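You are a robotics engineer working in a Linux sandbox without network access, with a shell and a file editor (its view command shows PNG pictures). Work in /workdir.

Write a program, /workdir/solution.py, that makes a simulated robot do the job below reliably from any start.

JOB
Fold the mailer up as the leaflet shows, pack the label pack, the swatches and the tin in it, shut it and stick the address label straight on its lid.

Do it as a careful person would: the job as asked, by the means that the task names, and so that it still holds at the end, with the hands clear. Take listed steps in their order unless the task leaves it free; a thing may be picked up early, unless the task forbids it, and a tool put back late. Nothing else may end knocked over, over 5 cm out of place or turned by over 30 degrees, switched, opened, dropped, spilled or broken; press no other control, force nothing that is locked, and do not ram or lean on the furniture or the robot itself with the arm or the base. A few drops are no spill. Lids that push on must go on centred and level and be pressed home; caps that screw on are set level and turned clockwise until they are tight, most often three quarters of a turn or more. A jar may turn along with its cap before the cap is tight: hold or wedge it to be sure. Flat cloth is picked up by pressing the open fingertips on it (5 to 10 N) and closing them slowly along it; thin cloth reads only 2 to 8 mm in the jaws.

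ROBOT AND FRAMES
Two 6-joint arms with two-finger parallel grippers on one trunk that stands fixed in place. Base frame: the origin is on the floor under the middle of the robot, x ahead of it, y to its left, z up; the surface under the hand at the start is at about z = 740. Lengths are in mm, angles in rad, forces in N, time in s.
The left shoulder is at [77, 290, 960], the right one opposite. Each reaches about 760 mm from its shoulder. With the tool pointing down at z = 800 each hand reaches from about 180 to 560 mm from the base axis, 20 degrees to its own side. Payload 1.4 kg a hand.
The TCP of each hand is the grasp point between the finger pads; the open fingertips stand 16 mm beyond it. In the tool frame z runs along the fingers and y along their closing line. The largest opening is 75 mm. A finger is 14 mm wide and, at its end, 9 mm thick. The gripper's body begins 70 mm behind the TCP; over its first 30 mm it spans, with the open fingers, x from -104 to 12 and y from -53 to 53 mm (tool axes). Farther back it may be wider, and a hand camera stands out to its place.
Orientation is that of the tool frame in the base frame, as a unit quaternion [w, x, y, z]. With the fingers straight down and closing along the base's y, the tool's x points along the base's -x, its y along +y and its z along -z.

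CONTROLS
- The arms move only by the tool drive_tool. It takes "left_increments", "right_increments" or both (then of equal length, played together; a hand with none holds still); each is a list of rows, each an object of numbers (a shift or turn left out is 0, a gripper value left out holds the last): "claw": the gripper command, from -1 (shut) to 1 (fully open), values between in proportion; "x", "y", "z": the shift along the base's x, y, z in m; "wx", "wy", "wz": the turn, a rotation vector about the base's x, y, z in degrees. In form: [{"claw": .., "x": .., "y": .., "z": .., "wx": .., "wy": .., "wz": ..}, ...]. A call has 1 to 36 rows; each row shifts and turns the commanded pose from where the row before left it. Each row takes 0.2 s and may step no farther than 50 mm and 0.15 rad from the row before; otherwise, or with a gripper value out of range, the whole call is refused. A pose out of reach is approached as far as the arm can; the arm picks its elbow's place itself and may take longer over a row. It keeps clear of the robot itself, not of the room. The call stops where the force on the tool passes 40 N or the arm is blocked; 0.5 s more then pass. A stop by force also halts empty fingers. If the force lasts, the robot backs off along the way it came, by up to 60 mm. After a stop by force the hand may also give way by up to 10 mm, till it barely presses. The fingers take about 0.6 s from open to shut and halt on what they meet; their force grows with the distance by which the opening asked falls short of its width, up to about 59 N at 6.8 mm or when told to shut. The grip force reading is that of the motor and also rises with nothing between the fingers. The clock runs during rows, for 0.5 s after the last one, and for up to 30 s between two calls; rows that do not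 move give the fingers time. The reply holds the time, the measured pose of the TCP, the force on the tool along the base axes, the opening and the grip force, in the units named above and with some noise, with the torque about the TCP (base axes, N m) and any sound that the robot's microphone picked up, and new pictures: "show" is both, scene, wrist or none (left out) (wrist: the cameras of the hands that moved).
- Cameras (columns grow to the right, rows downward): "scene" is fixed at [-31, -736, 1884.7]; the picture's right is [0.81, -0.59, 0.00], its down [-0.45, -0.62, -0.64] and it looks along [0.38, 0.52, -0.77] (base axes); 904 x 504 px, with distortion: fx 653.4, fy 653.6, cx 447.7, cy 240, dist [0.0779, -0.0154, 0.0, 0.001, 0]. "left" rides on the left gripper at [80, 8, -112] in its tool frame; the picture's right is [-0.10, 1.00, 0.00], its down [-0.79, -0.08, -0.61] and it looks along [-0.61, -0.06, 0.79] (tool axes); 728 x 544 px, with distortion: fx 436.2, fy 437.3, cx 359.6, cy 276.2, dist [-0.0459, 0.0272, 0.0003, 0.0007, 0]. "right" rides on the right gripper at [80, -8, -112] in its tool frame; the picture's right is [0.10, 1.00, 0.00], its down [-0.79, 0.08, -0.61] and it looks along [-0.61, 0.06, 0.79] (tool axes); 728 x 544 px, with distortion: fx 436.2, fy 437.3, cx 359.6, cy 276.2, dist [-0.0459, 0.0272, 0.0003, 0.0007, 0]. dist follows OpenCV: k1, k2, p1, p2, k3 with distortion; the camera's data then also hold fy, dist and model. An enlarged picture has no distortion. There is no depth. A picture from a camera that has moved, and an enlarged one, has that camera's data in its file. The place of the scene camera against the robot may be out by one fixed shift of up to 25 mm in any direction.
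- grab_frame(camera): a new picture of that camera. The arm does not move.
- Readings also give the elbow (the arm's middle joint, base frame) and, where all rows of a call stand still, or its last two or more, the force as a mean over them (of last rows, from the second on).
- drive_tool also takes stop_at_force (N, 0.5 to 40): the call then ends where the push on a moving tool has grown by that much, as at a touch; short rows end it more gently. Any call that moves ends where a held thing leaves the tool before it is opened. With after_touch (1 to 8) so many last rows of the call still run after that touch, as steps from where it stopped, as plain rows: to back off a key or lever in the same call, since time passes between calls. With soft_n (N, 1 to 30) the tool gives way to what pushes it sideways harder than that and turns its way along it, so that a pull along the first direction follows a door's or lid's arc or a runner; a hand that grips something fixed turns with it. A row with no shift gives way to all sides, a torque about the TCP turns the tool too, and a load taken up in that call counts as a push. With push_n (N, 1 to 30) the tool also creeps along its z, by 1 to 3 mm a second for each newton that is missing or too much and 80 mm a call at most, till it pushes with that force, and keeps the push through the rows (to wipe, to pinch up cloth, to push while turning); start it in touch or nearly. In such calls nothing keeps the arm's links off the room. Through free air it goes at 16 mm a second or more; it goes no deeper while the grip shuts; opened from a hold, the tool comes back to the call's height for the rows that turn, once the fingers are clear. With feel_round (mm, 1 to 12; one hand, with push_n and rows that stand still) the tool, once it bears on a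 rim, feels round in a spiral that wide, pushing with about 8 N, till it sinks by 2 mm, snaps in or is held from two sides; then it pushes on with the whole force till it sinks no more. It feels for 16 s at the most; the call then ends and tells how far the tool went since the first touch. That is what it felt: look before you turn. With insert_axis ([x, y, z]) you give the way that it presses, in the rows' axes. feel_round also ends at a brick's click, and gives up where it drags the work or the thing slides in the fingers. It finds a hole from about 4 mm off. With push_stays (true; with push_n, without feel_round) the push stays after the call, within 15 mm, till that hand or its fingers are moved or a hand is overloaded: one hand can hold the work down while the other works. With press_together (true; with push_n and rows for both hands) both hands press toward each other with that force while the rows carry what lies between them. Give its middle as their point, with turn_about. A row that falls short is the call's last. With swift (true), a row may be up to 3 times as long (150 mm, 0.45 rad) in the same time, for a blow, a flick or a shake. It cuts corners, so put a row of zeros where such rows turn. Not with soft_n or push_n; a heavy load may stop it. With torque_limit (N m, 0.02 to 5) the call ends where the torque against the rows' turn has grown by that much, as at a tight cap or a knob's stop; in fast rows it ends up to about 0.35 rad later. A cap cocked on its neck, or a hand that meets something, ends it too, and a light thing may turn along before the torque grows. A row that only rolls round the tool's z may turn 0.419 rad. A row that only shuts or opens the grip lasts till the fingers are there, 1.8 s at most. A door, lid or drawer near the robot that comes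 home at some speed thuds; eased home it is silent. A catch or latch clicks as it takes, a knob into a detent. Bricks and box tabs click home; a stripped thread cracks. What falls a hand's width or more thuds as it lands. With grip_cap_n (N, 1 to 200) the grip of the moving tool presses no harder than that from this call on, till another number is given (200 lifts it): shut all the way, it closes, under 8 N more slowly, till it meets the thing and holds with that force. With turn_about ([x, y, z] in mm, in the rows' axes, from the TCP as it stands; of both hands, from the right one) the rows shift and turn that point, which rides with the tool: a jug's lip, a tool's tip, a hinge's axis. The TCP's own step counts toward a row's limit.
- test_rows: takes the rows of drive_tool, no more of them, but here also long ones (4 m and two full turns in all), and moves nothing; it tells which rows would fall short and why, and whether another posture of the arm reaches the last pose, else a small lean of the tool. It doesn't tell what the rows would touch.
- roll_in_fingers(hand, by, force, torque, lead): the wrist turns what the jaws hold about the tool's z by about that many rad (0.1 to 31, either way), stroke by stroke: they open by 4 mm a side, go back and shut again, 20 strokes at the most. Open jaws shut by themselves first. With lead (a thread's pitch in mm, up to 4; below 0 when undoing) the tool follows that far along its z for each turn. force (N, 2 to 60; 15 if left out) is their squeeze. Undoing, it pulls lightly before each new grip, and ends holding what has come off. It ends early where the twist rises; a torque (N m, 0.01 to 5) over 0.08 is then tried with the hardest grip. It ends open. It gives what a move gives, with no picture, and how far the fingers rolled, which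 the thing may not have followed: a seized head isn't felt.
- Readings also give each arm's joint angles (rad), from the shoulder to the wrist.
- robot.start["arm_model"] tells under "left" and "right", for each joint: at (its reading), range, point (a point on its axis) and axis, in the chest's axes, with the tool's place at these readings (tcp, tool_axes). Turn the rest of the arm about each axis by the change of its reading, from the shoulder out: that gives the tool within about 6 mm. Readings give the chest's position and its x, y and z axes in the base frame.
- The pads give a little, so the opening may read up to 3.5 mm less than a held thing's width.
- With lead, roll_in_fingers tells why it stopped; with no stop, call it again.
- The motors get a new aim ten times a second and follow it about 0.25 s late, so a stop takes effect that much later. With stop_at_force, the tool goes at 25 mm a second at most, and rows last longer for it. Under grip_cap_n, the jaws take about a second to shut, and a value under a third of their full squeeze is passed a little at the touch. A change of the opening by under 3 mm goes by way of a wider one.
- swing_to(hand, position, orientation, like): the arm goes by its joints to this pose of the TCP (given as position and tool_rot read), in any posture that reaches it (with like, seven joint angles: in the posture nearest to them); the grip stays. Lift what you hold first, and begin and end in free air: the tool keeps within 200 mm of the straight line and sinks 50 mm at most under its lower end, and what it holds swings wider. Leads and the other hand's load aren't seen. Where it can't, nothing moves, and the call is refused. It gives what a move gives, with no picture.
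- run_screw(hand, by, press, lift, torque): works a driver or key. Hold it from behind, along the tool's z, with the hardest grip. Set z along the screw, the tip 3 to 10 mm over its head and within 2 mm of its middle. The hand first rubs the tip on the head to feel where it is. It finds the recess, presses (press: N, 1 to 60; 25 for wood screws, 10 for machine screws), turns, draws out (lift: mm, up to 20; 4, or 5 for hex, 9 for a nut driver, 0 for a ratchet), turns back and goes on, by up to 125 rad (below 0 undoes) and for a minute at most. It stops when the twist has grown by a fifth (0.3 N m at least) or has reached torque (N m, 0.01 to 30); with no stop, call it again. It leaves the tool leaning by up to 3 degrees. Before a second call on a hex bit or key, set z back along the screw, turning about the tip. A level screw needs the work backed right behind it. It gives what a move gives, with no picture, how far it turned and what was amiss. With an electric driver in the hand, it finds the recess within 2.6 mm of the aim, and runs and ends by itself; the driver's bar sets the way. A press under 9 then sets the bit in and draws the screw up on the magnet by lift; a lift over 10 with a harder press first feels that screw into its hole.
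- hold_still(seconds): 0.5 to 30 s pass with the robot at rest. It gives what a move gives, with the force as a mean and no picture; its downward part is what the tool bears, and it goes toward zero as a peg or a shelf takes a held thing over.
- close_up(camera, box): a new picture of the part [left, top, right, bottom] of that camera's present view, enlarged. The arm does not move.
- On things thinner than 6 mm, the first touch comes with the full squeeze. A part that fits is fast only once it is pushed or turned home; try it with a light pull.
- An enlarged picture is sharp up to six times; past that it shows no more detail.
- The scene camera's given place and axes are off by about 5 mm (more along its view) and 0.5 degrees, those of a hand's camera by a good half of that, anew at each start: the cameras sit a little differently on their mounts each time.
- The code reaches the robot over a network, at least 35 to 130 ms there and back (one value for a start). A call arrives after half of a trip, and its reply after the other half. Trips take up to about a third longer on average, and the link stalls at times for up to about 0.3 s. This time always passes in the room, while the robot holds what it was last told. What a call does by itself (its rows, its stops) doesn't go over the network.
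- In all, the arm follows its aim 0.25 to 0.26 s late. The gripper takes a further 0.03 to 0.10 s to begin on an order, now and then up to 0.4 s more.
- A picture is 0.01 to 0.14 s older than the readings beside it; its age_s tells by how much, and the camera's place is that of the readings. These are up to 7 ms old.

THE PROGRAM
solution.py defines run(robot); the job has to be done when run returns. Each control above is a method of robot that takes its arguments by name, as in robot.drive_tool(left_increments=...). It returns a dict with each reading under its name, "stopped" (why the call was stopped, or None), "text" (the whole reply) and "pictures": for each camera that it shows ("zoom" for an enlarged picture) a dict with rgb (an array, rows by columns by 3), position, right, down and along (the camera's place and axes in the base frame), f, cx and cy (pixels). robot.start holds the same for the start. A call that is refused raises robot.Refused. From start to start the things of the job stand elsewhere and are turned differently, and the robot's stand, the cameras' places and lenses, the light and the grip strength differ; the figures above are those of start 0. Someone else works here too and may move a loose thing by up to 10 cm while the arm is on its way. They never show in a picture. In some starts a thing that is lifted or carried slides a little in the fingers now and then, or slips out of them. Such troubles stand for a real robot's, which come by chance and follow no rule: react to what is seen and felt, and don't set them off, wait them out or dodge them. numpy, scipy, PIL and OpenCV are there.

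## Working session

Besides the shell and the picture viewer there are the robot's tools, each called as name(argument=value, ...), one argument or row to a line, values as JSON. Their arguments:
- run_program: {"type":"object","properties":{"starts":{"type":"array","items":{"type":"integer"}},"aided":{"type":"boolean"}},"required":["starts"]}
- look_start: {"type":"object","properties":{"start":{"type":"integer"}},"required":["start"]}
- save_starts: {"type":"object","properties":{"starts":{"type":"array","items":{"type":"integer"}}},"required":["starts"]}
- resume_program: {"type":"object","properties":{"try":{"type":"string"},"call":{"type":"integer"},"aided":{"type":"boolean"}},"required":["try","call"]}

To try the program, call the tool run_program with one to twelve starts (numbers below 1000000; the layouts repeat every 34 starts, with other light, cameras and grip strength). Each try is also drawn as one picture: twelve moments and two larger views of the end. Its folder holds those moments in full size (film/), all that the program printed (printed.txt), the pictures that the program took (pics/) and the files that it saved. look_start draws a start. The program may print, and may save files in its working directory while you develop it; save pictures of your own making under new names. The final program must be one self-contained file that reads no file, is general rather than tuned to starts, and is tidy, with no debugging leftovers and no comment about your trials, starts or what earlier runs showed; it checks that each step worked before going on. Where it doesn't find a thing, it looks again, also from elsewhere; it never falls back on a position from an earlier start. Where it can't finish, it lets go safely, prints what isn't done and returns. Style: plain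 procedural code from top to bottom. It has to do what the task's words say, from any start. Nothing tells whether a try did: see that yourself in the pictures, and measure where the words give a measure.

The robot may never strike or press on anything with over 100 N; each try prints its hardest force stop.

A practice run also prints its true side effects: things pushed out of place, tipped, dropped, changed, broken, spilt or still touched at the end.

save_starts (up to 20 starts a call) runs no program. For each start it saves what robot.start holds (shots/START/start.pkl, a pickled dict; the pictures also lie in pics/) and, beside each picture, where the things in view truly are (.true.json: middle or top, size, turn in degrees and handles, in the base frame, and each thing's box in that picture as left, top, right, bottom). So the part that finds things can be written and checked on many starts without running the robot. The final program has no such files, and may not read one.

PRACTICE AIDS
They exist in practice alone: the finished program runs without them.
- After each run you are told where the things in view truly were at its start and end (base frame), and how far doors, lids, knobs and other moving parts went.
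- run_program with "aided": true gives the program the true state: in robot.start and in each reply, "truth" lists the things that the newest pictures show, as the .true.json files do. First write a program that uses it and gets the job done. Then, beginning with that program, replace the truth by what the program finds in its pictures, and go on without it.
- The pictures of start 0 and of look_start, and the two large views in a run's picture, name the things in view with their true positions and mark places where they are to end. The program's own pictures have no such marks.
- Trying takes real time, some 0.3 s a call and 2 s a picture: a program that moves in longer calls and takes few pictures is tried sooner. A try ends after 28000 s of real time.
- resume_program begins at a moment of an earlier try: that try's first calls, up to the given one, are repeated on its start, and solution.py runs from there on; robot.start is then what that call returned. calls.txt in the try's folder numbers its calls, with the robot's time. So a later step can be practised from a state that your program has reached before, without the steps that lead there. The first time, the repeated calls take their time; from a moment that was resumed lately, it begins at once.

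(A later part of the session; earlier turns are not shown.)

```bash
cd /workdir; cat src/b_card.py src/c_act.py src/c_plan.py
```

```text
# ---------------------------------------------------------------- the mailer

def mirrored(half):
    return half + [(-x, y) for x, y in half[::-1]]


def make_panels():
    """Each panel's parent, the way it points when flat, its crease's distance and its outline.
    The mailer's x runs along its long side and its y toward the lid."""
    panels = {
        "base": (None, Y, 0, mirrored([(98.3, -59), (98.3, 59)])),
        "front": ("base", -Y, 59, mirrored([(0.1, -110.8), (5, -112.2), (9, -116.2), (11, -121.6),
                                            (95, -121.6), (95, -59)])),
        "back": ("base", Y, 59, mirrored([(95, 59), (95, 122)])),
        "lid": ("back", Y, 122, mirrored([(87.3, 122), (87.3, 236.4)])),
        "tuck": ("lid", Y, 236.4, mirrored([(82.2, 236.4), (82.2, 271.3), (80.5, 278.3), (75.5, 286.3),
                                            (68, 290.8), (60, 292.6)]))}
    ear = [(95, 62.2), (145.4, 62.2), (149.3, 66), (149.3, 103.7), (124.6, 117.5), (95, 119.8)]
    wing = [(87.3, 124.6), (95, 125.6), (104, 129.6), (114, 136.7), (122, 146.2), (132, 159.3),
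            (140.4, 172.6), (140.4, 210.6), (87.3, 229.4)]
    inner = [(168.1, -55.8), (228.2, -53), (228.2, -42), (231, -40), (231, -22), (228.2, -20)]
    for side in (-1, 1):
        for name, parent, crease, outline in (
                ("front ear", "front", 95, [(x, -y) for x, y in ear[::-1]]),
                ("back ear", "back", 95, ear),
                ("wing", "lid", 87.3, wing),
                ("outer", "base", 98.3, [(98.3, -59), (103, -60.2), (161.3, -60.2), (161.3, 60.2),
                                         (103, 60.2), (98.3, 59)]),
                ("top", ("outer", side), 161.3, [(161.3, -56), (168.1, -55.8), (168.1, 55.8), (161.3, 56)]),
                ("inner", ("top", side), 168.1, inner + [(x, -y) for x, y in inner[::-1]])):
            panels[name, side] = (parent, side * X, crease, [(side * x, y) for x, y in outline[::side]])
    return {name: SimpleNamespace(parent=parent, out=out, crease=crease, outline=np.array(outline, float))
            for name, (parent, out, crease, outline) in panels.items()}


PANELS = make_panels()
MIDDLE = 25 * Y


def fold_of(name, angle):
    panel = PANELS[name]
    return turn((panel.out[1], -panel.out[0], 0), angle, panel.out * panel.crease + Z * CARD / 2)


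def panel_pose(name, angles):
    """How a panel has moved from where it lay in the flat blank, for these angles of the creases."""
    if name == "base":
        return np.eye(4)
    return panel_pose(PANELS[name].parent, angles) @ fold_of(name, angles.get(name, 0))


def course(start, goal, bulge=0.0, count=7):
    """The mailer's poses while it turns about its middle, which goes round by `bulge` toward the robot."""
    first, last = carry(start, MIDDLE), carry(goal, MIDDLE)
    turn_by = wrap(yaw_of(goal) - yaw_of(start))
    return [flat(*(first + (last - first) * part - bulge * np.sin(np.pi * part) * X)[:2],
                 yaw_of(start) + turn_by * part) @ shift(*-MIDDLE) for part in np.linspace(0, 1, count)]


# ---------------------------------------------------------------- holding and folding

SURVEY = [(310, 440, 950, -50, -5, 0), (310, 260, 950, 50, 5, 0), (440, 290, 1040, 10, 25, 0),
          (330, 190, 1000, -40, 15, 0)]
CLOSE = [(330, 105, 860, 60, -15, 40), (370, 100, 880, 40, -30, 10), (380, 185, 860, -10, 30, -30),
         (360, 200, 880, -60, 40, 35), (410, 160, 850, -70, 45, -35), (290, 170, 890, -140, -10, 0)]
BULK = [(85, 0, -120), (-44, 0, -167)] + [(x, y, -75) for x in (-104, 10) for y in (-53, 53)]
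TRUNK = [(170, 485, 850)] + [(170, 485, 1100)] * 5
REST = (340, 280, 950, -62, 30, 0)
ELSEWHERE = [(0, 0, 0, 0, 0, 0), (35, 15, 20, 15, 0, 0), (0, 30, 45, -15, 0, 0)]


def viewpoint(arm, x, y, z, heading, back, aside):
    """A pose to look from, given for the left hand and mirrored for the right one."""
    heading *= arm.side
    return hand((x, y * arm.side, z), heading, carry(turn(Z, heading), (-back, aside * arm.side, 0)))


def look_from(job, place, *arms):
    swing(job, *(item for arm in arms for item in (arm, viewpoint(arm, *place))))
    return look(job, *arms)


def rest_pose(arm):
    return viewpoint(arm, *REST)


def observe(job, expected=None):
    """Look at the mailer with the free hands. The creases for which an angle is expected have just been worked."""
    free = [arm for arm in job.arms if not arm.push.any()]
    for arm in free:
        arm.opening = 75
    views = look_from(job, REST, *free)
    fits = [fit_mailer(views, job.box, job.angles, expected or {})]
    if fits[0][2] < 0.6:
        views += look_from(job, SURVEY[3], *free)
        look_from(job, REST, *free)
        fits += [fit_mailer(views, box, job.angles, {**job.angles, **(expected or {})}) for box in (job.box, fits[0][0])]
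    box, angles, share = max(fits, key=lambda fit: fit[2])
    CHECK(job,box,angles,share,expected)
    if share < 0.35:
        raise Trouble("the mailer could not be made out")
    job.box, job.angles = box, angles


def set_down(job, arm, goal):
    move(job, arm, [shift(z=15) @ goal, point(shift(z=1) @ goal, speed=35), point(goal, 75), point(goal),
                    shift(z=25) @ goal, goal @ shift(z=-75)])
    arm.taken_from = None


def put_back(job, arm):
    """Bring a carried thing back to where it lay."""
    move(job, arm, shift(z=max(0, TABLE + 125 - arm.goal[2, 3])) @ arm.goal)
    swing(job, arm, shift(z=105) @ arm.taken_from)
    set_down(job, arm, arm.taken_from)


def withdraw(job):
    """Set down or let go of whatever the hands hold, and lift them clear."""
    for arm in job.arms:
        take_over(job, arm)
    for arm in job.arms:
        for back in (35, 0):
            try:
                if arm.taken_from is not None and arm.width > 30:
                    put_back(job, arm)
                elif arm.goal[2, 3] < TABLE + 190:
                    away = arm.goal @ shift(z=-back)
                    move(job, arm, [point(arm.goal, min(75, arm.width + 18)), point(arm.goal), shift(z=10) @ away,
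                                    shift(z=80) @ away], grip_cap_n=200)
                break
            except (Trouble, job.robot.Refused):
                take_over(job, arm)
        arm.taken_from = None


def go_above(job, arm, pose, opening, height):
    """Bring a hand through free air to just over a pose. A hand that rests near there makes way."""
    other = job.arms[arm.side > 0]
    if np.allclose(other.goal, rest_pose(other)) and pose[1, 3] * other.side > 20:
        swing(job, other, viewpoint(other, *SURVEY[0]))
    arm.opening = opening
    swing(job, arm, shift(z=height) @ pose)


def press_down(job, force, *pairs, within=None):
    """Set fingertips gently on the card or the table and keep pressing: press_down(job, force, arm, pose, ...)."""
    pairs = list(zip(pairs[0::2], pairs[1::2]))
    move(job, *(item for arm, pose in pairs for item in (
        arm, [shift(z=22) @ pose, point(shift(z=8) @ pose, speed=40)])), within=within)
    move(job, *(item for arm, pose in pairs for item in (
        arm, [point(pose, speed=20), point(pose, push=-min(3, force / 2) * Z), point(pose, push=-force * Z)])))


def let_up(job, arm, height=70):
    move(job, arm, [point(arm.goal, push=arm.push / 3), point(arm.goal), shift(z=height) @ arm.goal])


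def room_of(arm, path):
    """How far the joints stay from their limits, the elbow from straight and the hand from the trunk."""
    ways = [as_point(way) for way in path]
    joints, room = posture(arm, ways[0].pose), np.inf
    for way in ways:
        joints, short = solve(arm, way.pose, joints)
        spare = np.minimum(joints - arm.limits[:, 0] - [0, 0, 0.6, 0, 0, 0], arm.limits[:, 1] - joints)
        commanded = chain(arm, joints + strain(arm, joints, way.push))[0]
        trunk = (np.abs(carry(commanded, BULK)) - TRUNK).max(1).min()
        room = min(room, trunk / 150, spare.min() if short < 1 else -0.7 - short / 100)
    return room


def within_reach(arm, make_path, leans=(0, 10, 20, 28, 36)):
    """The path for the least of these leans that leaves the joints enough room."""
    paths = [make_path(lean) for lean in leans]
    return paths[int(np.argmax([min(room_of(arm, path), 0.2) for path in paths]))]


def wrist_heading(arm, place):
    """The heading of the hand at a place when its wrist is not rolled."""
    away = np.asarray(place)[:2] - arm.points[0][:2]
    return np.degrees(np.arctan2(away[1], away[0]))


def reaching(arm, place, going=np.zeros(3)):
    """A hand that points down at a place, leaning toward its shoulder as far as its reach asks.
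    If it is to slide that way, it also leans so that the fingertips trail the wrist."""
    away = np.r_[np.asarray(place)[:2] - arm.points[0][:2], 0]
    inward, sideways = -unit(away), np.cross(Z, unit(away))
    lean = max(np.interp(np.linalg.norm(away), [440, 520, 590, 660], [0.01, 15, 30, 44]), 18 * going @ inward)
    return hand(place, wrist_heading(arm, place), inward * lean + sideways * 8 * (going @ sideways))


def on_table(pose, opening=0.0, height=0.0):
    """The pose raised or lowered till the lowest corner of the fingertips is at this height."""
    corners = carry(pose, [(x, y * (opening / 2 + 6.5), TIP) for x in (-7, 7) for y in (-1, 1)])
    return shift(z=TABLE + height - corners[:, 2].min()) @ pose


def slide_blank(job, move_by, turn_by, force=10, speed=75, radius=118):
    """One stroke of two fingertips that press on the flat blank. The card follows only in part."""
    middle = carry(job.box, MIDDLE)
    count = int(max(abs(turn_by) / 12, np.linalg.norm(move_by) / 40)) + 1
    starts, paths = [], []
    for arm in job.arms:
        places = np.array([middle + np.r_[move_by, 0] * part
                           + carry(turn(Z, turn_by * (part - 0.5)), arm.side * radius * Y)
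                           for part in np.arange(count + 1) / count])
        ways = [unit(step) for step in np.gradient(places, axis=0)]
        poses = [on_table(reaching(arm, place, way), 0, CARD + 1) for place, way in zip(places, ways)]
        starts += [arm, poses[0]]
        pushes = [force * (0.5 * way - Z) for way in ways]
        paths += [arm, [point(poses[0], push=(pushes[0] - force * Z) / 2), point(poses[0], push=pushes[0])]
                  + [point(pose, push=push) for pose, push in zip(poses[1:], pushes[1:])]
                  + [point(poses[-1], push=-force * Z), point(poses[-1], push=-force / 3 * Z), point(poses[-1]),
                     shift(z=50) @ poses[-1]]]
        arm.opening = 0
    swing(job, *(shift(z=50) @ item if k % 2 else item for k, item in enumerate(starts)))
    try:
        press_down(job, force, *starts)
        move(job, *paths, speed=speed)
    except Stopped:
        LOG('slide stopped',job.reply['text'][:80])
        move(job, *(item for arm in job.arms for item in (arm, shift(z=50) @ arm.goal)))


def bring_blank(job, goal):
    for _ in range(10):
        turn_by = wrap(yaw_of(goal) - yaw_of(job.box))
        move_by = (carry(goal, MIDDLE) - carry(job.box, MIDDLE))[:2]
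        if abs(turn_by) < 4 and np.linalg.norm(move_by) < 12:
            return
        stroke = np.clip(turn_by / 0.68, -72, 72)
        slide_blank(job, move_by * 1.1, stroke)
        job.box = shift(*move_by) @ job.box @ turn(Z, 0.66 * stroke, MIDDLE)
        observe(job)
# ---------------------------------------------------------------- where to work

PACKED = {"label pack": SimpleNamespace(hand=0, down=-40, final=-42, heading=90, lean=26),
          "swatches": SimpleNamespace(hand=0, down=22, final=0, heading=90, lean=22),
          "tin": SimpleNamespace(hand=1, down=52, final=52, heading=180, lean=0)}
RIM = edge_points([OUTLINE], 0, 14)[0]
HANDS_AT_SIDES = np.array([(side * x, y, 0) for side in (-1, 1)
                           for x, y in ((324, -7), (324, 50), (324, 111), (313, -70), (252, 189))])
HAND_AT_FRONT = np.array([(x, -222, 0) for x in (50, 90, 130, 170)])


def distances(mask):
    """Each cell's distance from a mask, negative within it."""
    outside, inside = (cv2.distanceTransform(part.astype(np.uint8), cv2.DIST_L2, 5) for part in (~mask, mask))
    return (outside - inside) * STEP


def value_at(plan, points):
    cells = plan_cell(points, STEP)
    return plan[np.clip(cells[..., 1], 0, plan.shape[0] - 1), np.clip(cells[..., 0], 0, plan.shape[1] - 1)]


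def covered(poses, outline):
    mask = np.zeros(floor_plan(STEP).shape[:2], np.uint8)
    for pose in poses:
        cv2.fillPoly(mask, [plan_cell(carry(pose, np.c_[outline, np.zeros(len(outline))]), STEP)], 1)
    return mask > 0


def plan_places(job, views):
    """Choose where the front wall and where the sides are folded, clear of all that stands on the table."""
    table, job.edge = map_table(job, views)
    plan = floor_plan(STEP)
    loose = np.array([job.things[name][:3, 3] for name in PACKED])
    blocked = (table == 0) & (plan[..., 0] > job.edge + 40)
    blocked &= np.linalg.norm(plan[:, :, None] - loose, axis=-1).min(-1) > 68
    blocked = cv2.morphologyEx(blocked.astype(np.uint8), cv2.MORPH_OPEN, np.ones((5, 5), np.uint8)) > 0
    feeder = np.array([(-65, -30), (65, -30), (65, 90), (-65, 90)])
    job.clearance = distances(blocked | covered([job.things["address label"]], feeder))

    def cost(poses, points, margin):
        points = np.vstack([carry(pose, points) for pose in poses])
        return np.max(np.maximum(margin - value_at(job.clearance, points), 0))

    def sweep(first):
        turned = flat(*carry(first, MIDDLE)[:2], yaw_of(job.box) + np.clip(
            wrap(yaw_of(first) - yaw_of(job.box)), -45, 45)) @ shift(*-MIDDLE)
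        return course(job.box, turned)[1:] + course(turned, first, count=12)

    def cost_of_sides(place):
        x, y, yaw = place
        return (cost([flat(*place)], np.vstack([RIM, HANDS_AT_SIDES]), 22) + 2 * max(0, job.edge + 72 - x)
                + abs(x - 390) / 10 + abs(y + 15) / 15 + abs(yaw + 94) / 2)

    def cost_of_front(choice):
        first, bulge = choice
        return (cost([first], np.vstack([RIM, HAND_AT_FRONT * (first[0, 0], 1, 0)]), 25) + 0.5 * cost(sweep(first), RIM, 20) + 2 * max(0, job.edge + 75 - first[0, 3])
                + cost(course(first, job.second, bulge, 13), RIM, 15) + abs(wrap(yaw_of(first) - yaw_of(job.box))) / 7
                + bulge / 10 + np.linalg.norm(carry(first, MIDDLE)[:2] - (400, 0)) / 12)

    job.second = flat(*min(((x, y, yaw) for x in range(365, 416, 10) for y in range(-70, 71, 10)
                            for yaw in (-100, -94, -88, -82)), key=cost_of_sides))
    job.first, job.bulge = min(((flat(x, y, yaw) @ shift(*-MIDDLE), bulge) for x in range(370, 441, 15)
                                for y in range(-80, 81, 20) for yaw in (0, 180) for bulge in (0, 25, 50)),
                               key=cost_of_front)
    swept = covered(sweep(job.first) + course(job.first, job.second, job.bulge, 13), OUTLINE)
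    job.swept = distances(swept | covered([job.second], np.array([(-262, -20), (262, -20), (262, 50), (-262, 50)])))
    sideways = [pose[1, 3] for pose in job.things.values()]
    job.sides = min(-335, *sideways), max(335, *sideways)


def parking_spot(job, arm, name):
    """A place on the table within easy reach, away from the mailer's way and from the other things."""
    plan = floor_plan(STEP)
    reach = np.linalg.norm(plan[..., :2] - arm.points[0][:2], axis=-1)
    others = np.min([np.linalg.norm(plan - job.things[other][:3, 3], axis=-1) for other in PACKED if other != name], 0)
    room = np.minimum.reduce([job.swept - 45, job.clearance - 75, others - 85, np.full(reach.shape, 40)])
    allowed = ((abs(reach - 365) < 90) & (plan[..., 0] > max(330, job.edge + 50)) & (plan[..., 1] * arm.side > 0)
               & (plan[..., 1] > job.sides[0]) & (plan[..., 1] < job.sides[1]))
    worth = room - np.linalg.norm(plan - job.things[name][:3, 3], axis=-1) / 40
    return plan[allowed][np.argmax(worth[allowed])]
```

```bash
cd /workdir; cat src/e_lid.py
```

```text
# ---------------------------------------------------------------- shutting the lid

def crease_wings(job):
    """Both hands take a wing each and bend it forward, so that the two turns cancel."""
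    def grip(side, angle):
        upright = panel_pose("lid", {"back": 90})
        pose = inverse(upright) @ hand(carry(upright, (side * 121, 190, CARD / 2)), 90 + side * 90, side * 56 * X)
        return job.box @ panel_pose(("wing", side), {**job.angles, ("wing", side): angle}) @ pose

    def both(make_path):
        return [item for side in (-1, 1) for item in (arm_at(job, side), make_path(side))]

    start = {side: job.angles["wing", side] for side in (-1, 1)}
    for arm in job.arms:
        arm.opening = 36
    swing(job, *both(lambda side: grip(side, start[side]) @ shift(z=-42)))
    move(job, *both(lambda side: point(grip(side, start[side]), speed=70)), within=2.5, grip_cap_n=200)
    move(job, *both(lambda side: point(grip(side, start[side]), 0)))
    MARK(job,'gripped',*job.arms)
    move(job, *both(lambda side: [grip(side, angle) for angle in np.linspace(start[side], 73, 5)[1:]]))
    MARK(job,'bent',*job.arms)
    move(job, *both(lambda side: [grip(side, 58), grip(side, 40), point(grip(side, 40), 36), point(grip(side, 40)),
                                  grip(side, 40) @ shift(z=-50)]))
    return {("wing", -1): 35, ("wing", 1): 35, "lid": 0}


def wing_way(job, side, wing, lid, clamp=0.0, back_off=0.0):
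    upright = panel_pose("lid", {"back": 90})
    panel = panel_pose(("wing", side), {"back": 90, ("wing", side): wing})
    tilt = np.interp(lid, [84, 140, 180], [-12, -23, -55]) + np.interp(wing, [40, 85], [12, 0])
    pose = turn(Z, -side * 4) @ turn(X, tilt) @ hand((0, 0, 0), 90 + side * 90, side * 50 * X)
    corners = carry(pose, [(x, y, TIP) for x in (-7, 7) for y in (-17, 17)])
    corner = corners[np.argmin(corners @ (side * X + Y))]
    place = carry(panel, (side * 127, 207, -back_off))
    lowered = panel_pose("lid", {"back": job.angles["back"], "lid": lid - job.angles["back"]}) @ inverse(upright)
    tipped = lid - job.angles["back"] - job.angles["lid"]
    push = (panel[:3, 2] * min(2.5, (wing - job.angles["wing", side]) / 14) - side * clamp * X
            - Z * clamp * 0.55 * np.sin(np.radians(lid)) - Y * spring(175, tipped) / 150)
    return placed(job, lowered @ shift(*place - corner) @ pose, 27, lowered[:3, :3] @ push * (not back_off))


def lower_wings(job, end=146):
    """One fingertip of each hand folds a wing in till the other bears on its crease. The hands
    then draw the lid down between them, till the side walls hold the wings."""
    def way(*values):
        return wing_way(job, *values)

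    def both(make_path):
        return [item for side in (-1, 1) for item in (arm_at(job, side), make_path(side))]

    lid = job.angles["back"] + job.angles["lid"]
    for arm in job.arms:
        arm.opening = 27
    swing(job, *both(lambda side: shift(*job.box[:3, 0] * side * 40) @ way(side, job.angles["wing", side], lid, 0, 12).pose))
    move(job, *both(lambda side: way(side, job.angles["wing", side], lid, 0, 12)), within=2.5)
    move(job, *both(lambda side: [way(side, wing, lid) for wing in np.linspace(job.angles["wing", side], 93, 5)[1:]]), speed=60)
    MARK(job,'in',*job.arms)
    move(job, *both(lambda side: [way(side, 94, lid, 3), way(side, 94, lid, 7)]), speed=60)
    MARK(job,'clamp',*job.arms)
    for angle in np.linspace(lid, end, 5)[1:]:
        move(job, *both(lambda side: way(side, 94, angle, 7)), speed=60)
        MARK(job,round(angle),*job.arms)
    end -= 18
    move(job, *both(lambda side: [way(side, 94, end, 7), way(side, 94, end, 2), way(side, 90, end, 0, 12),
                                  way(side, 90, end, 0, 12).pose @ shift(z=-40)]), speed=60)
    return {("wing", -1): 87, ("wing", 1): 87, "lid": 42}


def fold_tuck(job):
    """The left hand holds the lid across a wing. The right one pushes the tuck over with one
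    finger and squeezes it against the lid."""
    left, right = job.arms
    lid = panel_pose("lid", job.angles) @ shift(0, 236.4, CARD / 2) @ turn(X, -90)

    def way(angle, radius, opening, pressing=1):
        along, normal = direction(Y, 90 + angle), direction(Y, 180 + angle)
        finger = along * radius - normal * CARD / 2 + Y * np.interp(angle, [70, 110], [6.5, 0])
        pose = (shift(*finger + 18 * X) @ turn(X, np.interp(angle, [0, 50, 100], [24, 14, 0]))
                @ hand(Y * opening / 2 + 4 * Z, 180, 36 * X))
        return placed(job, lid @ pose, opening, lid[:3, :3] @ normal * pressing * spring(164, max(angle, 0)) / radius)

    def squeezing(forward, opening):
        return placed(job, lid @ hand((18, -forward, -27), 180, 36 * X), opening)

    grip = job.box @ lid @ hand((-75, 0, -46), 0, -68 * X)
    path = [way(-20, 46, 0), way(-5, 43, 0), way(25, 45, 0, 1.4), way(45, 52, 0, 1.6), way(60, 49, 0, 1.5),
            way(65, 45, 20, 1.3), way(70, 42, 40), way(76, 40, 60), way(95, 38, 60), way(115, 37, 60), way(133, 36, 60)]
    left.opening, right.opening = 36, 0
    swing(job, left, grip @ shift(z=-85), right, shift(0, -140, 45) @ path[0].pose)
    move(job, left, grip, right, [shift(z=40) @ path[0].pose, path[0].pose], within=2.5, grip_cap_n=200)
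    move(job, left, [point(grip, 0), point(grip), point(grip, push=-4 * Z), point(grip, push=-8 * Z)])
    MARK(job,'held',left,right)
    move(job, right, path[1:4], speed=70)
    MARK(job,45,left,right)
    move(job, right, path[4:5], speed=70)
    MARK(job,60,left,right)
    move(job, right, path[5:], speed=70)
    MARK(job,133,left,right)
    move(job, right, [squeezing(10, 44), squeezing(6, 28), squeezing(4, 14), squeezing(4, 14)])
    MARK(job,'squeezed',left,right)
    move(job, right, [squeezing(6, 28), squeezing(12, 50), way(133, 36, 60, 0), way(110, 37, 60, 0), way(85, 38, 60, 0),
                      shift(z=40) @ way(85, 38, 60).pose, shift(0, -160, 40) @ way(85, 38, 60).pose])
    move(job, left, [point(grip), point(grip, 36), point(grip), grip @ shift(z=-75)])
    return {"tuck": 82, "lid": 0}


def push_lid(job):
    """The open jaws straddle the lid's front edge, which draws the tuck in as the lid goes down."""
    right = job.arms[1]

    def way(rise, opening, force, gap=0.0):
        lid = panel_pose("lid", {"back": job.angles["back"], "lid": 180 - job.angles["back"] - rise})
        tilt = np.interp(rise, [0, 16, 24], [0, 22, 28]) if rise < 24 else 52 - rise
        pose = turn(X, tilt) @ hand((0, 0, 0), 180, 22 * X)
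        corner = carry(pose, (0, 0, TIP)) + carry(turn(X, tilt), (-6.5, opening / 2, -2.6))
        return placed(job, shift(*carry(lid, (0, 206, -gap)) - corner) @ pose, opening, (0, 0.3 * force, -force))

    rise = max(42, 180 - job.angles["back"] - job.angles["lid"])
    right.opening = 56
    swing(job, right, shift(0, -130, 50) @ way(rise, 56, 0, 12).pose)
    move(job, right, [shift(z=35) @ way(rise, 56, 0, 12).pose, way(rise, 56, 0, 12)], within=2)
    move(job, right, [way(rise - 2, 46, 0.5), way(39, 34, 1.5), way(34, 30, 2)], speed=50)
    MARK(job,34,right)
    move(job, right, [way(27, 30, 2.5)], speed=40)
    MARK(job,27,right)
    move(job, right, [way(20, 30, 3)], speed=40)
    MARK(job,20,right)
    move(job, right, [way(19, 42, 3), way(17, 54, 3), way(8, 54, 3.5), way(0, 54, 4)], speed=50)
    MARK(job,0,right)
    move(job, right, [way(-2, 54, 8), way(-2, 54, 12), way(-2, 54, 12)], speed=60)
    MARK(job,'pressed',right)
    move(job, right, [way(0, 54, 3), way(5, 54, 1.5), way(12, 54, 1)], speed=20)
    move(job, right, [way(25, 54, 0), way(40, 54, 0), way(40, 54, 0, 40)], speed=30)
    return {"lid": 97, "tuck": 82}


def shift_shut_box(job, goal):
    """Take the shut mailer between the two hands and slide it to another place."""
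    def both(make_path):
        return [item for side in (-1, 1) for item in (arm_at(job, side), make_path(side))]

    def way(side, box, gap=0.0, force=0.0, height=30.0):
        pose = hand((side * (104 + gap), 0, height), 90, (side * 18, -8, 0))
        return point(box @ pose, 0, -side * force * box[:3, 0])

    for arm in job.arms:
        arm.opening = 0
    swing(job, *both(lambda side: way(side, job.box, 14, 0, 100).pose))
    move(job, *both(lambda side: way(side, job.box, 14)), within=3)
    move(job, *both(lambda side: [way(side, job.box), way(side, job.box, 0, 3.5)]), speed=50)
    move(job, *both(lambda side: [way(side, between(job.box, goal, part), 0, 3.5) for part in (0.5, 1)]), speed=70)
    move(job, *both(lambda side: [way(side, goal), way(side, goal, 14), way(side, goal, 14, 0, 100)]))
    job.box = goal
```

```bash
cd /workdir; cat src/d_fold.py
```

```text
# ---------------------------------------------------------------- folding

CREASE = 0.03
OUTER, TOP, INNER = 63.0, 6.8, 60.1


def arm_at(job, side):
    """The arm on that side of the mailer, when its front wall faces the robot."""
    return job.arms[side > 0]


def direction(out, angle):
    return np.asarray(out, float) * np.cos(np.radians(angle)) + Z * np.sin(np.radians(angle))


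def toward_robot(job, along):
    return along * (1 if (job.box[:3, :3] @ along)[0] < 0 else -1)


def placed(job, pose, opening=None, push=(0, 0, 0), speed=None):
    """A waypoint given in the mailer's frame."""
    return point(job.box @ pose, opening, job.box[:3, :3] @ np.asarray(push, float), speed)


def spring(length, angle, rest=0.0):
    """The torque with which a crease of this length resists being folded on from its rest."""
    return CREASE * length * min(angle - rest, 7 + 0.44 * (angle - min(rest, 0)))


def hold_down(job, arm, place, heading, lean, opening=75, force=20):
    pose = job.box @ hand(place, heading, lean)
    pose = on_table(pose, opening, CARD + 1)
    go_above(job, arm, pose, opening, 90)
    press_down(job, force, arm, pose)


def hold_base(job, side):
    hold_down(job, arm_at(job, side), (side * 54, 24, 0), 90 + side * 90, side * 30 * X, 42, 22)


def pinch_up(job, arm, edge, out, heading, span=66, angle=35, force=22):
    """Raise a flap that lies flat: one finger presses behind its crease, the other takes its edge."""
    out, across = np.asarray(out, float), np.cross(out, Z)
    inner = -np.sign(hand((0, 0, 0), heading)[:3, 1] @ out)

    def plan(lean):
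        pose = hand(edge - out * span / 2, heading, toward_robot(job, across) * lean)
        pose = on_table(job.box @ turn(across, -3, edge) @ pose, span + 10, 1)
        pivot = carry(pose, (0, inner * (span / 2 + 3), TIP))
        return [point(way, push=-force * Z) for way in (pose, turn(job.box[:3, :3] @ across, angle + 3, pivot) @ pose)]

    pose = within_reach(arm, plan, (0, 10, 14, 20, 28, 36))[0].pose
    go_above(job, arm, pose, min(75, span + 10), 70)
    move(job, arm, [shift(z=25) @ pose, point(shift(z=9) @ pose, speed=40)], within=2, grip_cap_n=13)
    move(job, arm, [point(pose, speed=18), point(pose, push=-3 * Z), point(pose, push=-12 * Z)])
    arm.touch = np.array([0, inner * span / 2, TIP])
    move(job, arm, [point(pose, push=-12 * Z), point(pose, 0, push=-12 * Z)])
    arm.touch = np.array([0, inner * (arm.width / 2 + 6), TIP])
    raised = turn(job.box[:3, :3] @ across, angle, carry(pose, arm.touch)) @ pose
    move(job, arm, [point(pose, push=-force * Z), point(raised, push=-force * Z)], speed=150)

    move(job, arm, [point(raised, 75, push=-7 * Z), point(raised), shift(z=70) @ raised], grip_cap_n=200)
    arm.touch = TIP * Z


def approach_edge(job, arm, pose, out, opening):
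    """Come down beside a raised flap's edge without touching the table."""
    before = shift(*job.box[:3, :3] @ out * 12) @ pose
    go_above(job, arm, before, opening, 70)
    move(job, arm, point(shift(z=12) @ before, speed=80), within=2)
    move(job, arm, point(before, speed=25), within=2)


def lay_over(job, arm, hinge, out, size, heading, start, end, binding=0.0, lean=30):
    """Take a raised flap by its edge with the shut fingers and lay it over, so that it springs back upright.
    Past 135 degrees it may take `binding` newtons more for each degree."""
    length, width = size
    out, across = np.asarray(out, float), np.cross(out, Z)
    axis = direction(out, 90 - lean)
    lifting = np.linspace(start, 95 - lean, 5) if start < 85 - lean else np.array([start - 8])
    angles = np.r_[lifting, np.linspace(lifting[-1], end, 7)[1:]]

    def plan(aside):
        upright = turn(across, -lean) @ hand((0, 0, 0), heading, toward_robot(job, across) * aside)
        corners = carry(upright, [(x, y, TIP) for x in (-7, 7) for y in (-6.5, 6.5)])
        rim = corners[np.argsort(corners @ direction(out, 180 - lean))[2:]].mean(0)
        bite = min(13, (length * np.sin(np.radians(start)) - 5 - rim[2] + corners[:, 2].min()) / axis[2])
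        path = []
        for angle in angles:
            along, normal = direction(out, angle), direction(out, angle + 90)
            depth = np.interp(angle, [min(start, 40), 75 - lean, 95 - lean, 125 - lean], [bite, bite - 3.5, bite - 3, 12])
            place = along * length - axis * depth if angle < 90 - lean else along * (length - depth)
            corner = rim if angle < 90 else corners[np.argmax(corners @ normal)]
            pose = shift(*(hinge + place - normal * CARD / 2 - corner + across * (corner @ across))) @ upright
            push = spring(width, max(angle, start), start) / (length - 12) + binding * max(0, angle - 135)
            path.append(placed(job, pose, push=normal * push))
        return path

    def reached():
        corners = carry(inverse(job.box) @ arm.pose, [(x, y, TIP) for x in (-7, 7) for y in (-6.5, 6.5)]) - hinge
        return np.degrees(np.arctan2(corners[:, 2], corners @ out)
                          + CARD / 2 / np.hypot(corners[:, 2], corners @ out)).max()

    path = within_reach(arm, plan)
    approach_edge(job, arm, path[0].pose, out, 0)
    move(job, arm, path[:-6], speed=50)

    move(job, arm, path[-6:], speed=70)
    MARK(job,f'over{reached():.0f}',arm)
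    for _ in range(4):
        if reached() > end - 2 or np.linalg.norm(arm.force) > 27:
            break
        move(job, arm, point(arm.goal, push=arm.push + 3.5 * unit(arm.push)))
        MARK(job,f'more{reached():.0f}',arm)
    away = shift(*job.box[:3, :3] @ out * 20 + Z * 70) @ path[-5].pose
    move(job, arm, [point(way.pose, push=way.push / 3) for way in path[:-6:-1]] + [away])


def pinch_front(job):
    """With the front wall to one side, the hand on that side raises it."""
    far = np.sign(job.box[0, 0])
    pinch_up(job, job.arms[int(far > 0)], np.array([-50 * far, -121.6, 0]), -Y, 90 - 90 * far)
    return {"front": job.angles["front"] + 10}


def lay_front(job):
    far = np.sign(job.box[0, 0])
    holder, arm = job.arms[::int(far)]
    hold_down(job, holder, (-45 * far, 26, 0), -90, 36 * Y, force=22)
    lay_over(job, arm, np.array([62 * far, -59, CARD / 2]), -Y, (62.6, 190), 90 - 90 * far,
             job.angles["front"], 161 if job.angles["front"] < 70 else 164, 0.35)
    let_up(job, holder)
    return {"front": 85, ("front ear", -1): -30, ("front ear", 1): -30}


def grip_front(job, arm, side):
    """Hold the front wall upright, and the mailer on the table by it."""
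    def grip(angle):
        return job.box @ panel_pose("front", {"front": angle}) @ inverse(
            panel_pose("front", {"front": 90})) @ hand((side * 52, -59, 38), 90 + side * 90, side * 28 * X)

    pose = grip(job.angles["front"])
    go_above(job, arm, pose, 45, 70)
    move(job, arm, point(pose, speed=60), within=2.5)
    move(job, arm, point(pose, 0), grip_cap_n=200)
    move(job, arm, [grip(89), point(grip(89), push=-5 * Z), point(grip(89), push=-10 * Z)])


def let_go(job, arm, opening=40):
    move(job, arm, [point(arm.goal, push=arm.push / 3), point(arm.goal)])
    move(job, arm, [point(arm.goal, opening), point(arm.goal), shift(z=75) @ arm.goal], grip_cap_n=200)
    arm.touch = TIP * Z


def carry_box(job, goal):
    """Take the upright front wall between the fingers and slide the mailer to another place."""
    side = 1 if job.box[0, 0] < -0.5 else -1
    arm = arm_at(job, side)
    places = course(job.box, goal, job.bulge * abs(wrap(yaw_of(goal) - yaw_of(job.box))) / 90)
    grip = inverse(job.box) @ within_reach(arm, lambda lean: [
        place @ hand((side * 30, -59, 40), 90 + side * 90, side * lean * X) for place in places[::3]])[0]
    go_above(job, arm, job.box @ grip, 45, 70)
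    move(job, arm, point(job.box @ grip, speed=60), within=2.5)
    move(job, arm, point(job.box @ grip, 0), grip_cap_n=200)
    move(job, arm, [shift(z=1) @ place @ grip for place in places[1:]], within=3)
    move(job, arm, [point(goal @ grip, 40), point(goal @ grip), shift(z=70) @ goal @ grip])
    job.box = goal


def pinch_side(job, side):
    pinch_up(job, arm_at(job, side), np.array([side * 228.2, 0, 0]), side * X, 90, span=66, angle=40)
    return {("inner", side): job.angles["inner", side] + 10}


def pinch_back_ear(job, side):
    pinch_up(job, arm_at(job, side), np.array([side * 149.3, 82, 0]), side * X, 90, span=60)
    return {("back ear", side): job.angles["back ear", side] + 10}


def lay_back_ear(job, side):
    hold_base(job, -side)
    lay_over(job, arm_at(job, side), np.array([side * 95, 85, CARD / 2]), side * X, (54.3, 58), 90,
             job.angles["back ear", side], 165)
    let_up(job, arm_at(job, -side))
    return {("back ear", side): 90}


def fold_front_ear(job, side):
    """Push the ear round its upright crease with one finger, then squeeze it against the wall."""
    arm, other = arm_at(job, side), arm_at(job, -side)
    start = job.angles["front ear", side]

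    def way(angle, radius, opening):
        along = np.array([side * np.cos(np.radians(angle)), np.sin(np.radians(angle)), 0])
        edge = np.array([side * 95, -59, 16]) + along * radius
        middle = edge + side * 7 * X - Y * (opening / 2 + np.interp(angle, [60, 120], [10, -1]))
        return placed(job, hand(middle, 90 + side * 90, side * 41 * X), opening)

    path = [way(min(start, 0) - 35, 45, 0), way(min(start, 0), 37, 0), way(0, 42, 0), way(30, 41, 0), way(50, 39, 0),
            way(52, 38, 20), way(54, 38, 40), way(56, 38, 60), way(80, 38, 60), way(105, 37, 60), way(130, 36, 60)]
    squeezed = hand((side * 72, -57, 16), 90 + side * 90, side * 41 * X)
    grip_front(job, other, -side)
    go_above(job, arm, path[0].pose, 0, 80)
    move(job, arm, point(path[0].pose, speed=70), within=3)
    move(job, arm, path[1:5], speed=70)
    MARK(job,'50',arm)
    move(job, arm, path[5:], speed=70)
    MARK(job,'130',arm)
    move(job, arm, [placed(job, shift(y=-8) @ squeezed, 44), placed(job, shift(y=-2) @ squeezed, 28),
                    placed(job, squeezed, 14), placed(job, squeezed, 6), placed(job, squeezed)])
    MARK(job,'squeezed',arm)
    move(job, arm, [placed(job, shift(y=-2) @ squeezed, 28), path[-1], path[-2], path[-3], path[-4],
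                    shift(z=80) @ path[-4].pose])
    let_go(job, other)
    return {("front ear", side): 90}


def raise_back(job):
    """Swing the back wall up by its ears, hand over hand. The left hand keeps hold of it."""
    holder, start = None, job.angles["back"]
    for side, end in ((-1, 34), (1, 64), (-1, 91))[int(np.searchsorted((22, 42), start)):]:
        arm = arm_at(job, side)

        def plan(lean):
            wall = panel_pose("back", {"back": start})
            grip = inverse(wall) @ hand(carry(wall, (side * 95, 99, 36)), 90, -lean * Y, (0, 0, TIP - 9))
            poses = [panel_pose("back", {"back": angle}) @ grip for angle in np.linspace(start, end, 4)]
            return [placed(job, shift(z=55) @ poses[0])] + [placed(job, pose, push=-7 * Z) for pose in poses]

        path = within_reach(arm, plan, (13, 17, 21, 25, 30, 35))
        go_above(job, arm, path[1].pose, 45, 55)
        move(job, arm, point(path[1].pose, speed=60), within=2)
        move(job, arm, point(path[1].pose, 0), grip_cap_n=200)
        move(job, arm, point(path[1].pose, push=-4 * Z))
        if arm.width < 0.8:
            raise Trouble("a back ear was missed")
        if holder:
            let_go(job, holder)
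            swing(job, holder, rest_pose(holder))
        move(job, arm, path[2:], speed=110)
        MARK(job,end,arm)
        holder, start = arm, end - 3
    move(job, holder, point(holder.goal, push=-10 * Z))
    observe(job, {"back": 90})
    if job.angles["back"] < 80:
        raise Trouble("the back wall did not come up")


def side_path(job, side):
    out = side * X
    start = job.angles["top", side] + job.angles["inner", side]
    bite = min(15, INNER * np.sin(np.radians(start)) - 7)

    def way(outer, top, inner, depth, opening, tilt, aside, press):
        total = outer + top + inner
        hinge = (98.3 * out + CARD / 2 * Z + OUTER * direction(out, outer) + TOP * direction(out, outer + top))
        if total < 90 - tilt:
            tip = hinge + direction(out, total) * INNER - direction(out, 90 - tilt) * depth
        else:
            tip = hinge + direction(out, total) * (INNER - depth)
        corner = 7 * np.sin(np.radians(aside)) * max(0, -np.cos(np.radians(total + tilt)))
        tip = tip + direction(out, total - 90) * (CARD / 2 + corner)
        back = np.interp(total + tilt, [165, 195], [6.5, 0])
        pose = turn(np.cross(Z, out), tilt) @ hand((0, 0, 0), 90, -aside * Y)
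        pose = shift(*tip + direction(out, -tilt) * (back + opening / 2) + np.interp(aside, [30, 40, 51], [21, 30, 44]) * Y) @ pose
        return placed(job, pose, opening, -press * Z)

    return [way(*stage) for stage in (
        (0, 0, start, bite, 0, 25, 10, 0), (6, 6, 32, bite - 1, 0, 25, 10, 0), (20, 10, 44, 17, 0, 25, 15, 0),
        (42, 11, 54, 21, 0, 25, 22, 0), (56, 11, 63, 24, 40, 25, 24, 0), (61, 11, 77, 25, 66, 32, 24, 0),
        (63, 11, 86, 25, 66, 48, 24, 0), (66, 11, 86, 25, 43, 49, 24, 0), (79, 11, 76, 26, 43, 45, 28, 0),
        (93, 11, 68, 28, 43, 38, 32, 0), (93, 11, 92, 25, 40, 24, 36, 0), (91, 12, 117, 22, 35, 12, 40, 2),
        (90, 14, 134, 20, 28, 4, 45, 3), (90, 35, 130, 18, 19, 2, 51, 3))]


def roll_side(job, side):
    """Lift a side flap by its edge and roll it over the ears. Tells if the jaws then straddle the wall."""
    arm = arm_at(job, side)
    path = side_path(job, side)
    if job.angles["outer", side] < 20:
        approach_edge(job, arm, path[0].pose, side * X, 0)
    else:
        path = path[2:]
        go_above(job, arm, path[0].pose, 0, 60)
    move(job, arm, path, speed=70, grip_cap_n=200)
    MARK(job,'rolled',arm,arm_at(job,-side))
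    return carry(inverse(job.box) @ arm.pose, TIP * Z)[2] < 48


def astride(job, side, height, opening, press, tilt=4):
    """A waypoint with the jaws astride a side wall and the palm over its top."""
    pose = turn(Y, -side * tilt, (side * 95, 0, 35)) @ hand((side * 95, 45, height), 90, -52 * Y)
    return placed(job, pose, opening, -press * Z)


def hold_wall(job, side):
    arm = arm_at(job, side)
    go_above(job, arm, astride(job, side, 17, 30, 0, -2).pose, 30, 65)
    arm.touch = np.array([0, 0, -85.0])
    move(job, arm, [astride(job, side, *stage, -2) for stage in ((30, 30, 0), (19, 30, 4), (17, 17, 14))], speed=50)


def lock_side(job, side):
    """Squeeze a rolled wall together and press on it with the palm; it slips down as the grip
    eases, till its tabs click. The hand stays on the wall to hold the mailer."""
    arm = arm_at(job, side)

    def way(*values):
        return astride(job, side, *values)

    job.clicks = 0
    for force in (31, 33, 35, 35):
        arm.touch = np.array([0, 0, -85.0])
        try:
            if arm.push[2] > -10:
                move(job, arm, [way(24, 20, 3), way(18, 18, 10)], speed=40)
                MARK(job,'set',arm)
            move(job, arm, [way(17, None, 14), way(17, 0, 14), way(16, 0, 19), way(16, 0, 24)], grip_cap_n=200)
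            press = 24 + np.clip(force - np.linalg.norm(arm.force), 3, 12)
            move(job, arm, [way(16, 0, press / 2 + 12), way(16, 0, press)])
            MARK(job,round(press),arm)
            move(job, arm, [way(16, 0, press)] * 3, grip_cap_n=1)
            move(job, arm, [way(16, arm.width + 4.5, press)] * 2, grip_cap_n=200)
            if job.clicks:
                move(job, arm, [way(16, None, press + 2)] * 3)
        except Stopped:
            pass
        MARK(job,force,arm)
        if job.clicks:
            break
    move(job, arm, [point(arm.goal, 17, 0.7 * arm.push), way(17, 17, 14), way(17, 17, 14, -2)], grip_cap_n=200)
    return job.clicks > 0


def fold_side(job, side):
    """Roll a side wall and lock it. For the right one the left hand holds the back wall up, and must ease
    it a little so that the rolled wall's top fits in beside it. For the left one the right hand holds the right wall."""
    arm, holder = arm_at(job, side), arm_at(job, -side)
    if side > 0:
        raise_back(job)
    elif not holder.push.any():
        hold_wall(job, -side)
    hold = point(holder.goal, push=holder.push)
    for _ in range(2):
        if roll_side(job, side):
            if side > 0:
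                eased = job.box @ turn(X, -4, (0, 59, 0)) @ inverse(job.box) @ holder.pose
                move(job, holder, point(eased, push=-3 * Z))
            if lock_side(job, side):
                job.angles.update({("outer", side): 90, ("top", side): 84, ("inner", side): 96, "back": 85,
                                   ("front ear", side): 90, ("back ear", side): 90})
                job.locked.append(side)
                let_go(job, job.arms[0], 35)
                if side < 0:
                    let_go(job, holder, 30)
                return {"back": 85, "lid": 0}
            move(job, holder, hold)
        let_go(job, arm, 60)
        observe(job, {("outer", side): 45, ("inner", side): 65})
    raise Trouble("a side wall did not lock")
```

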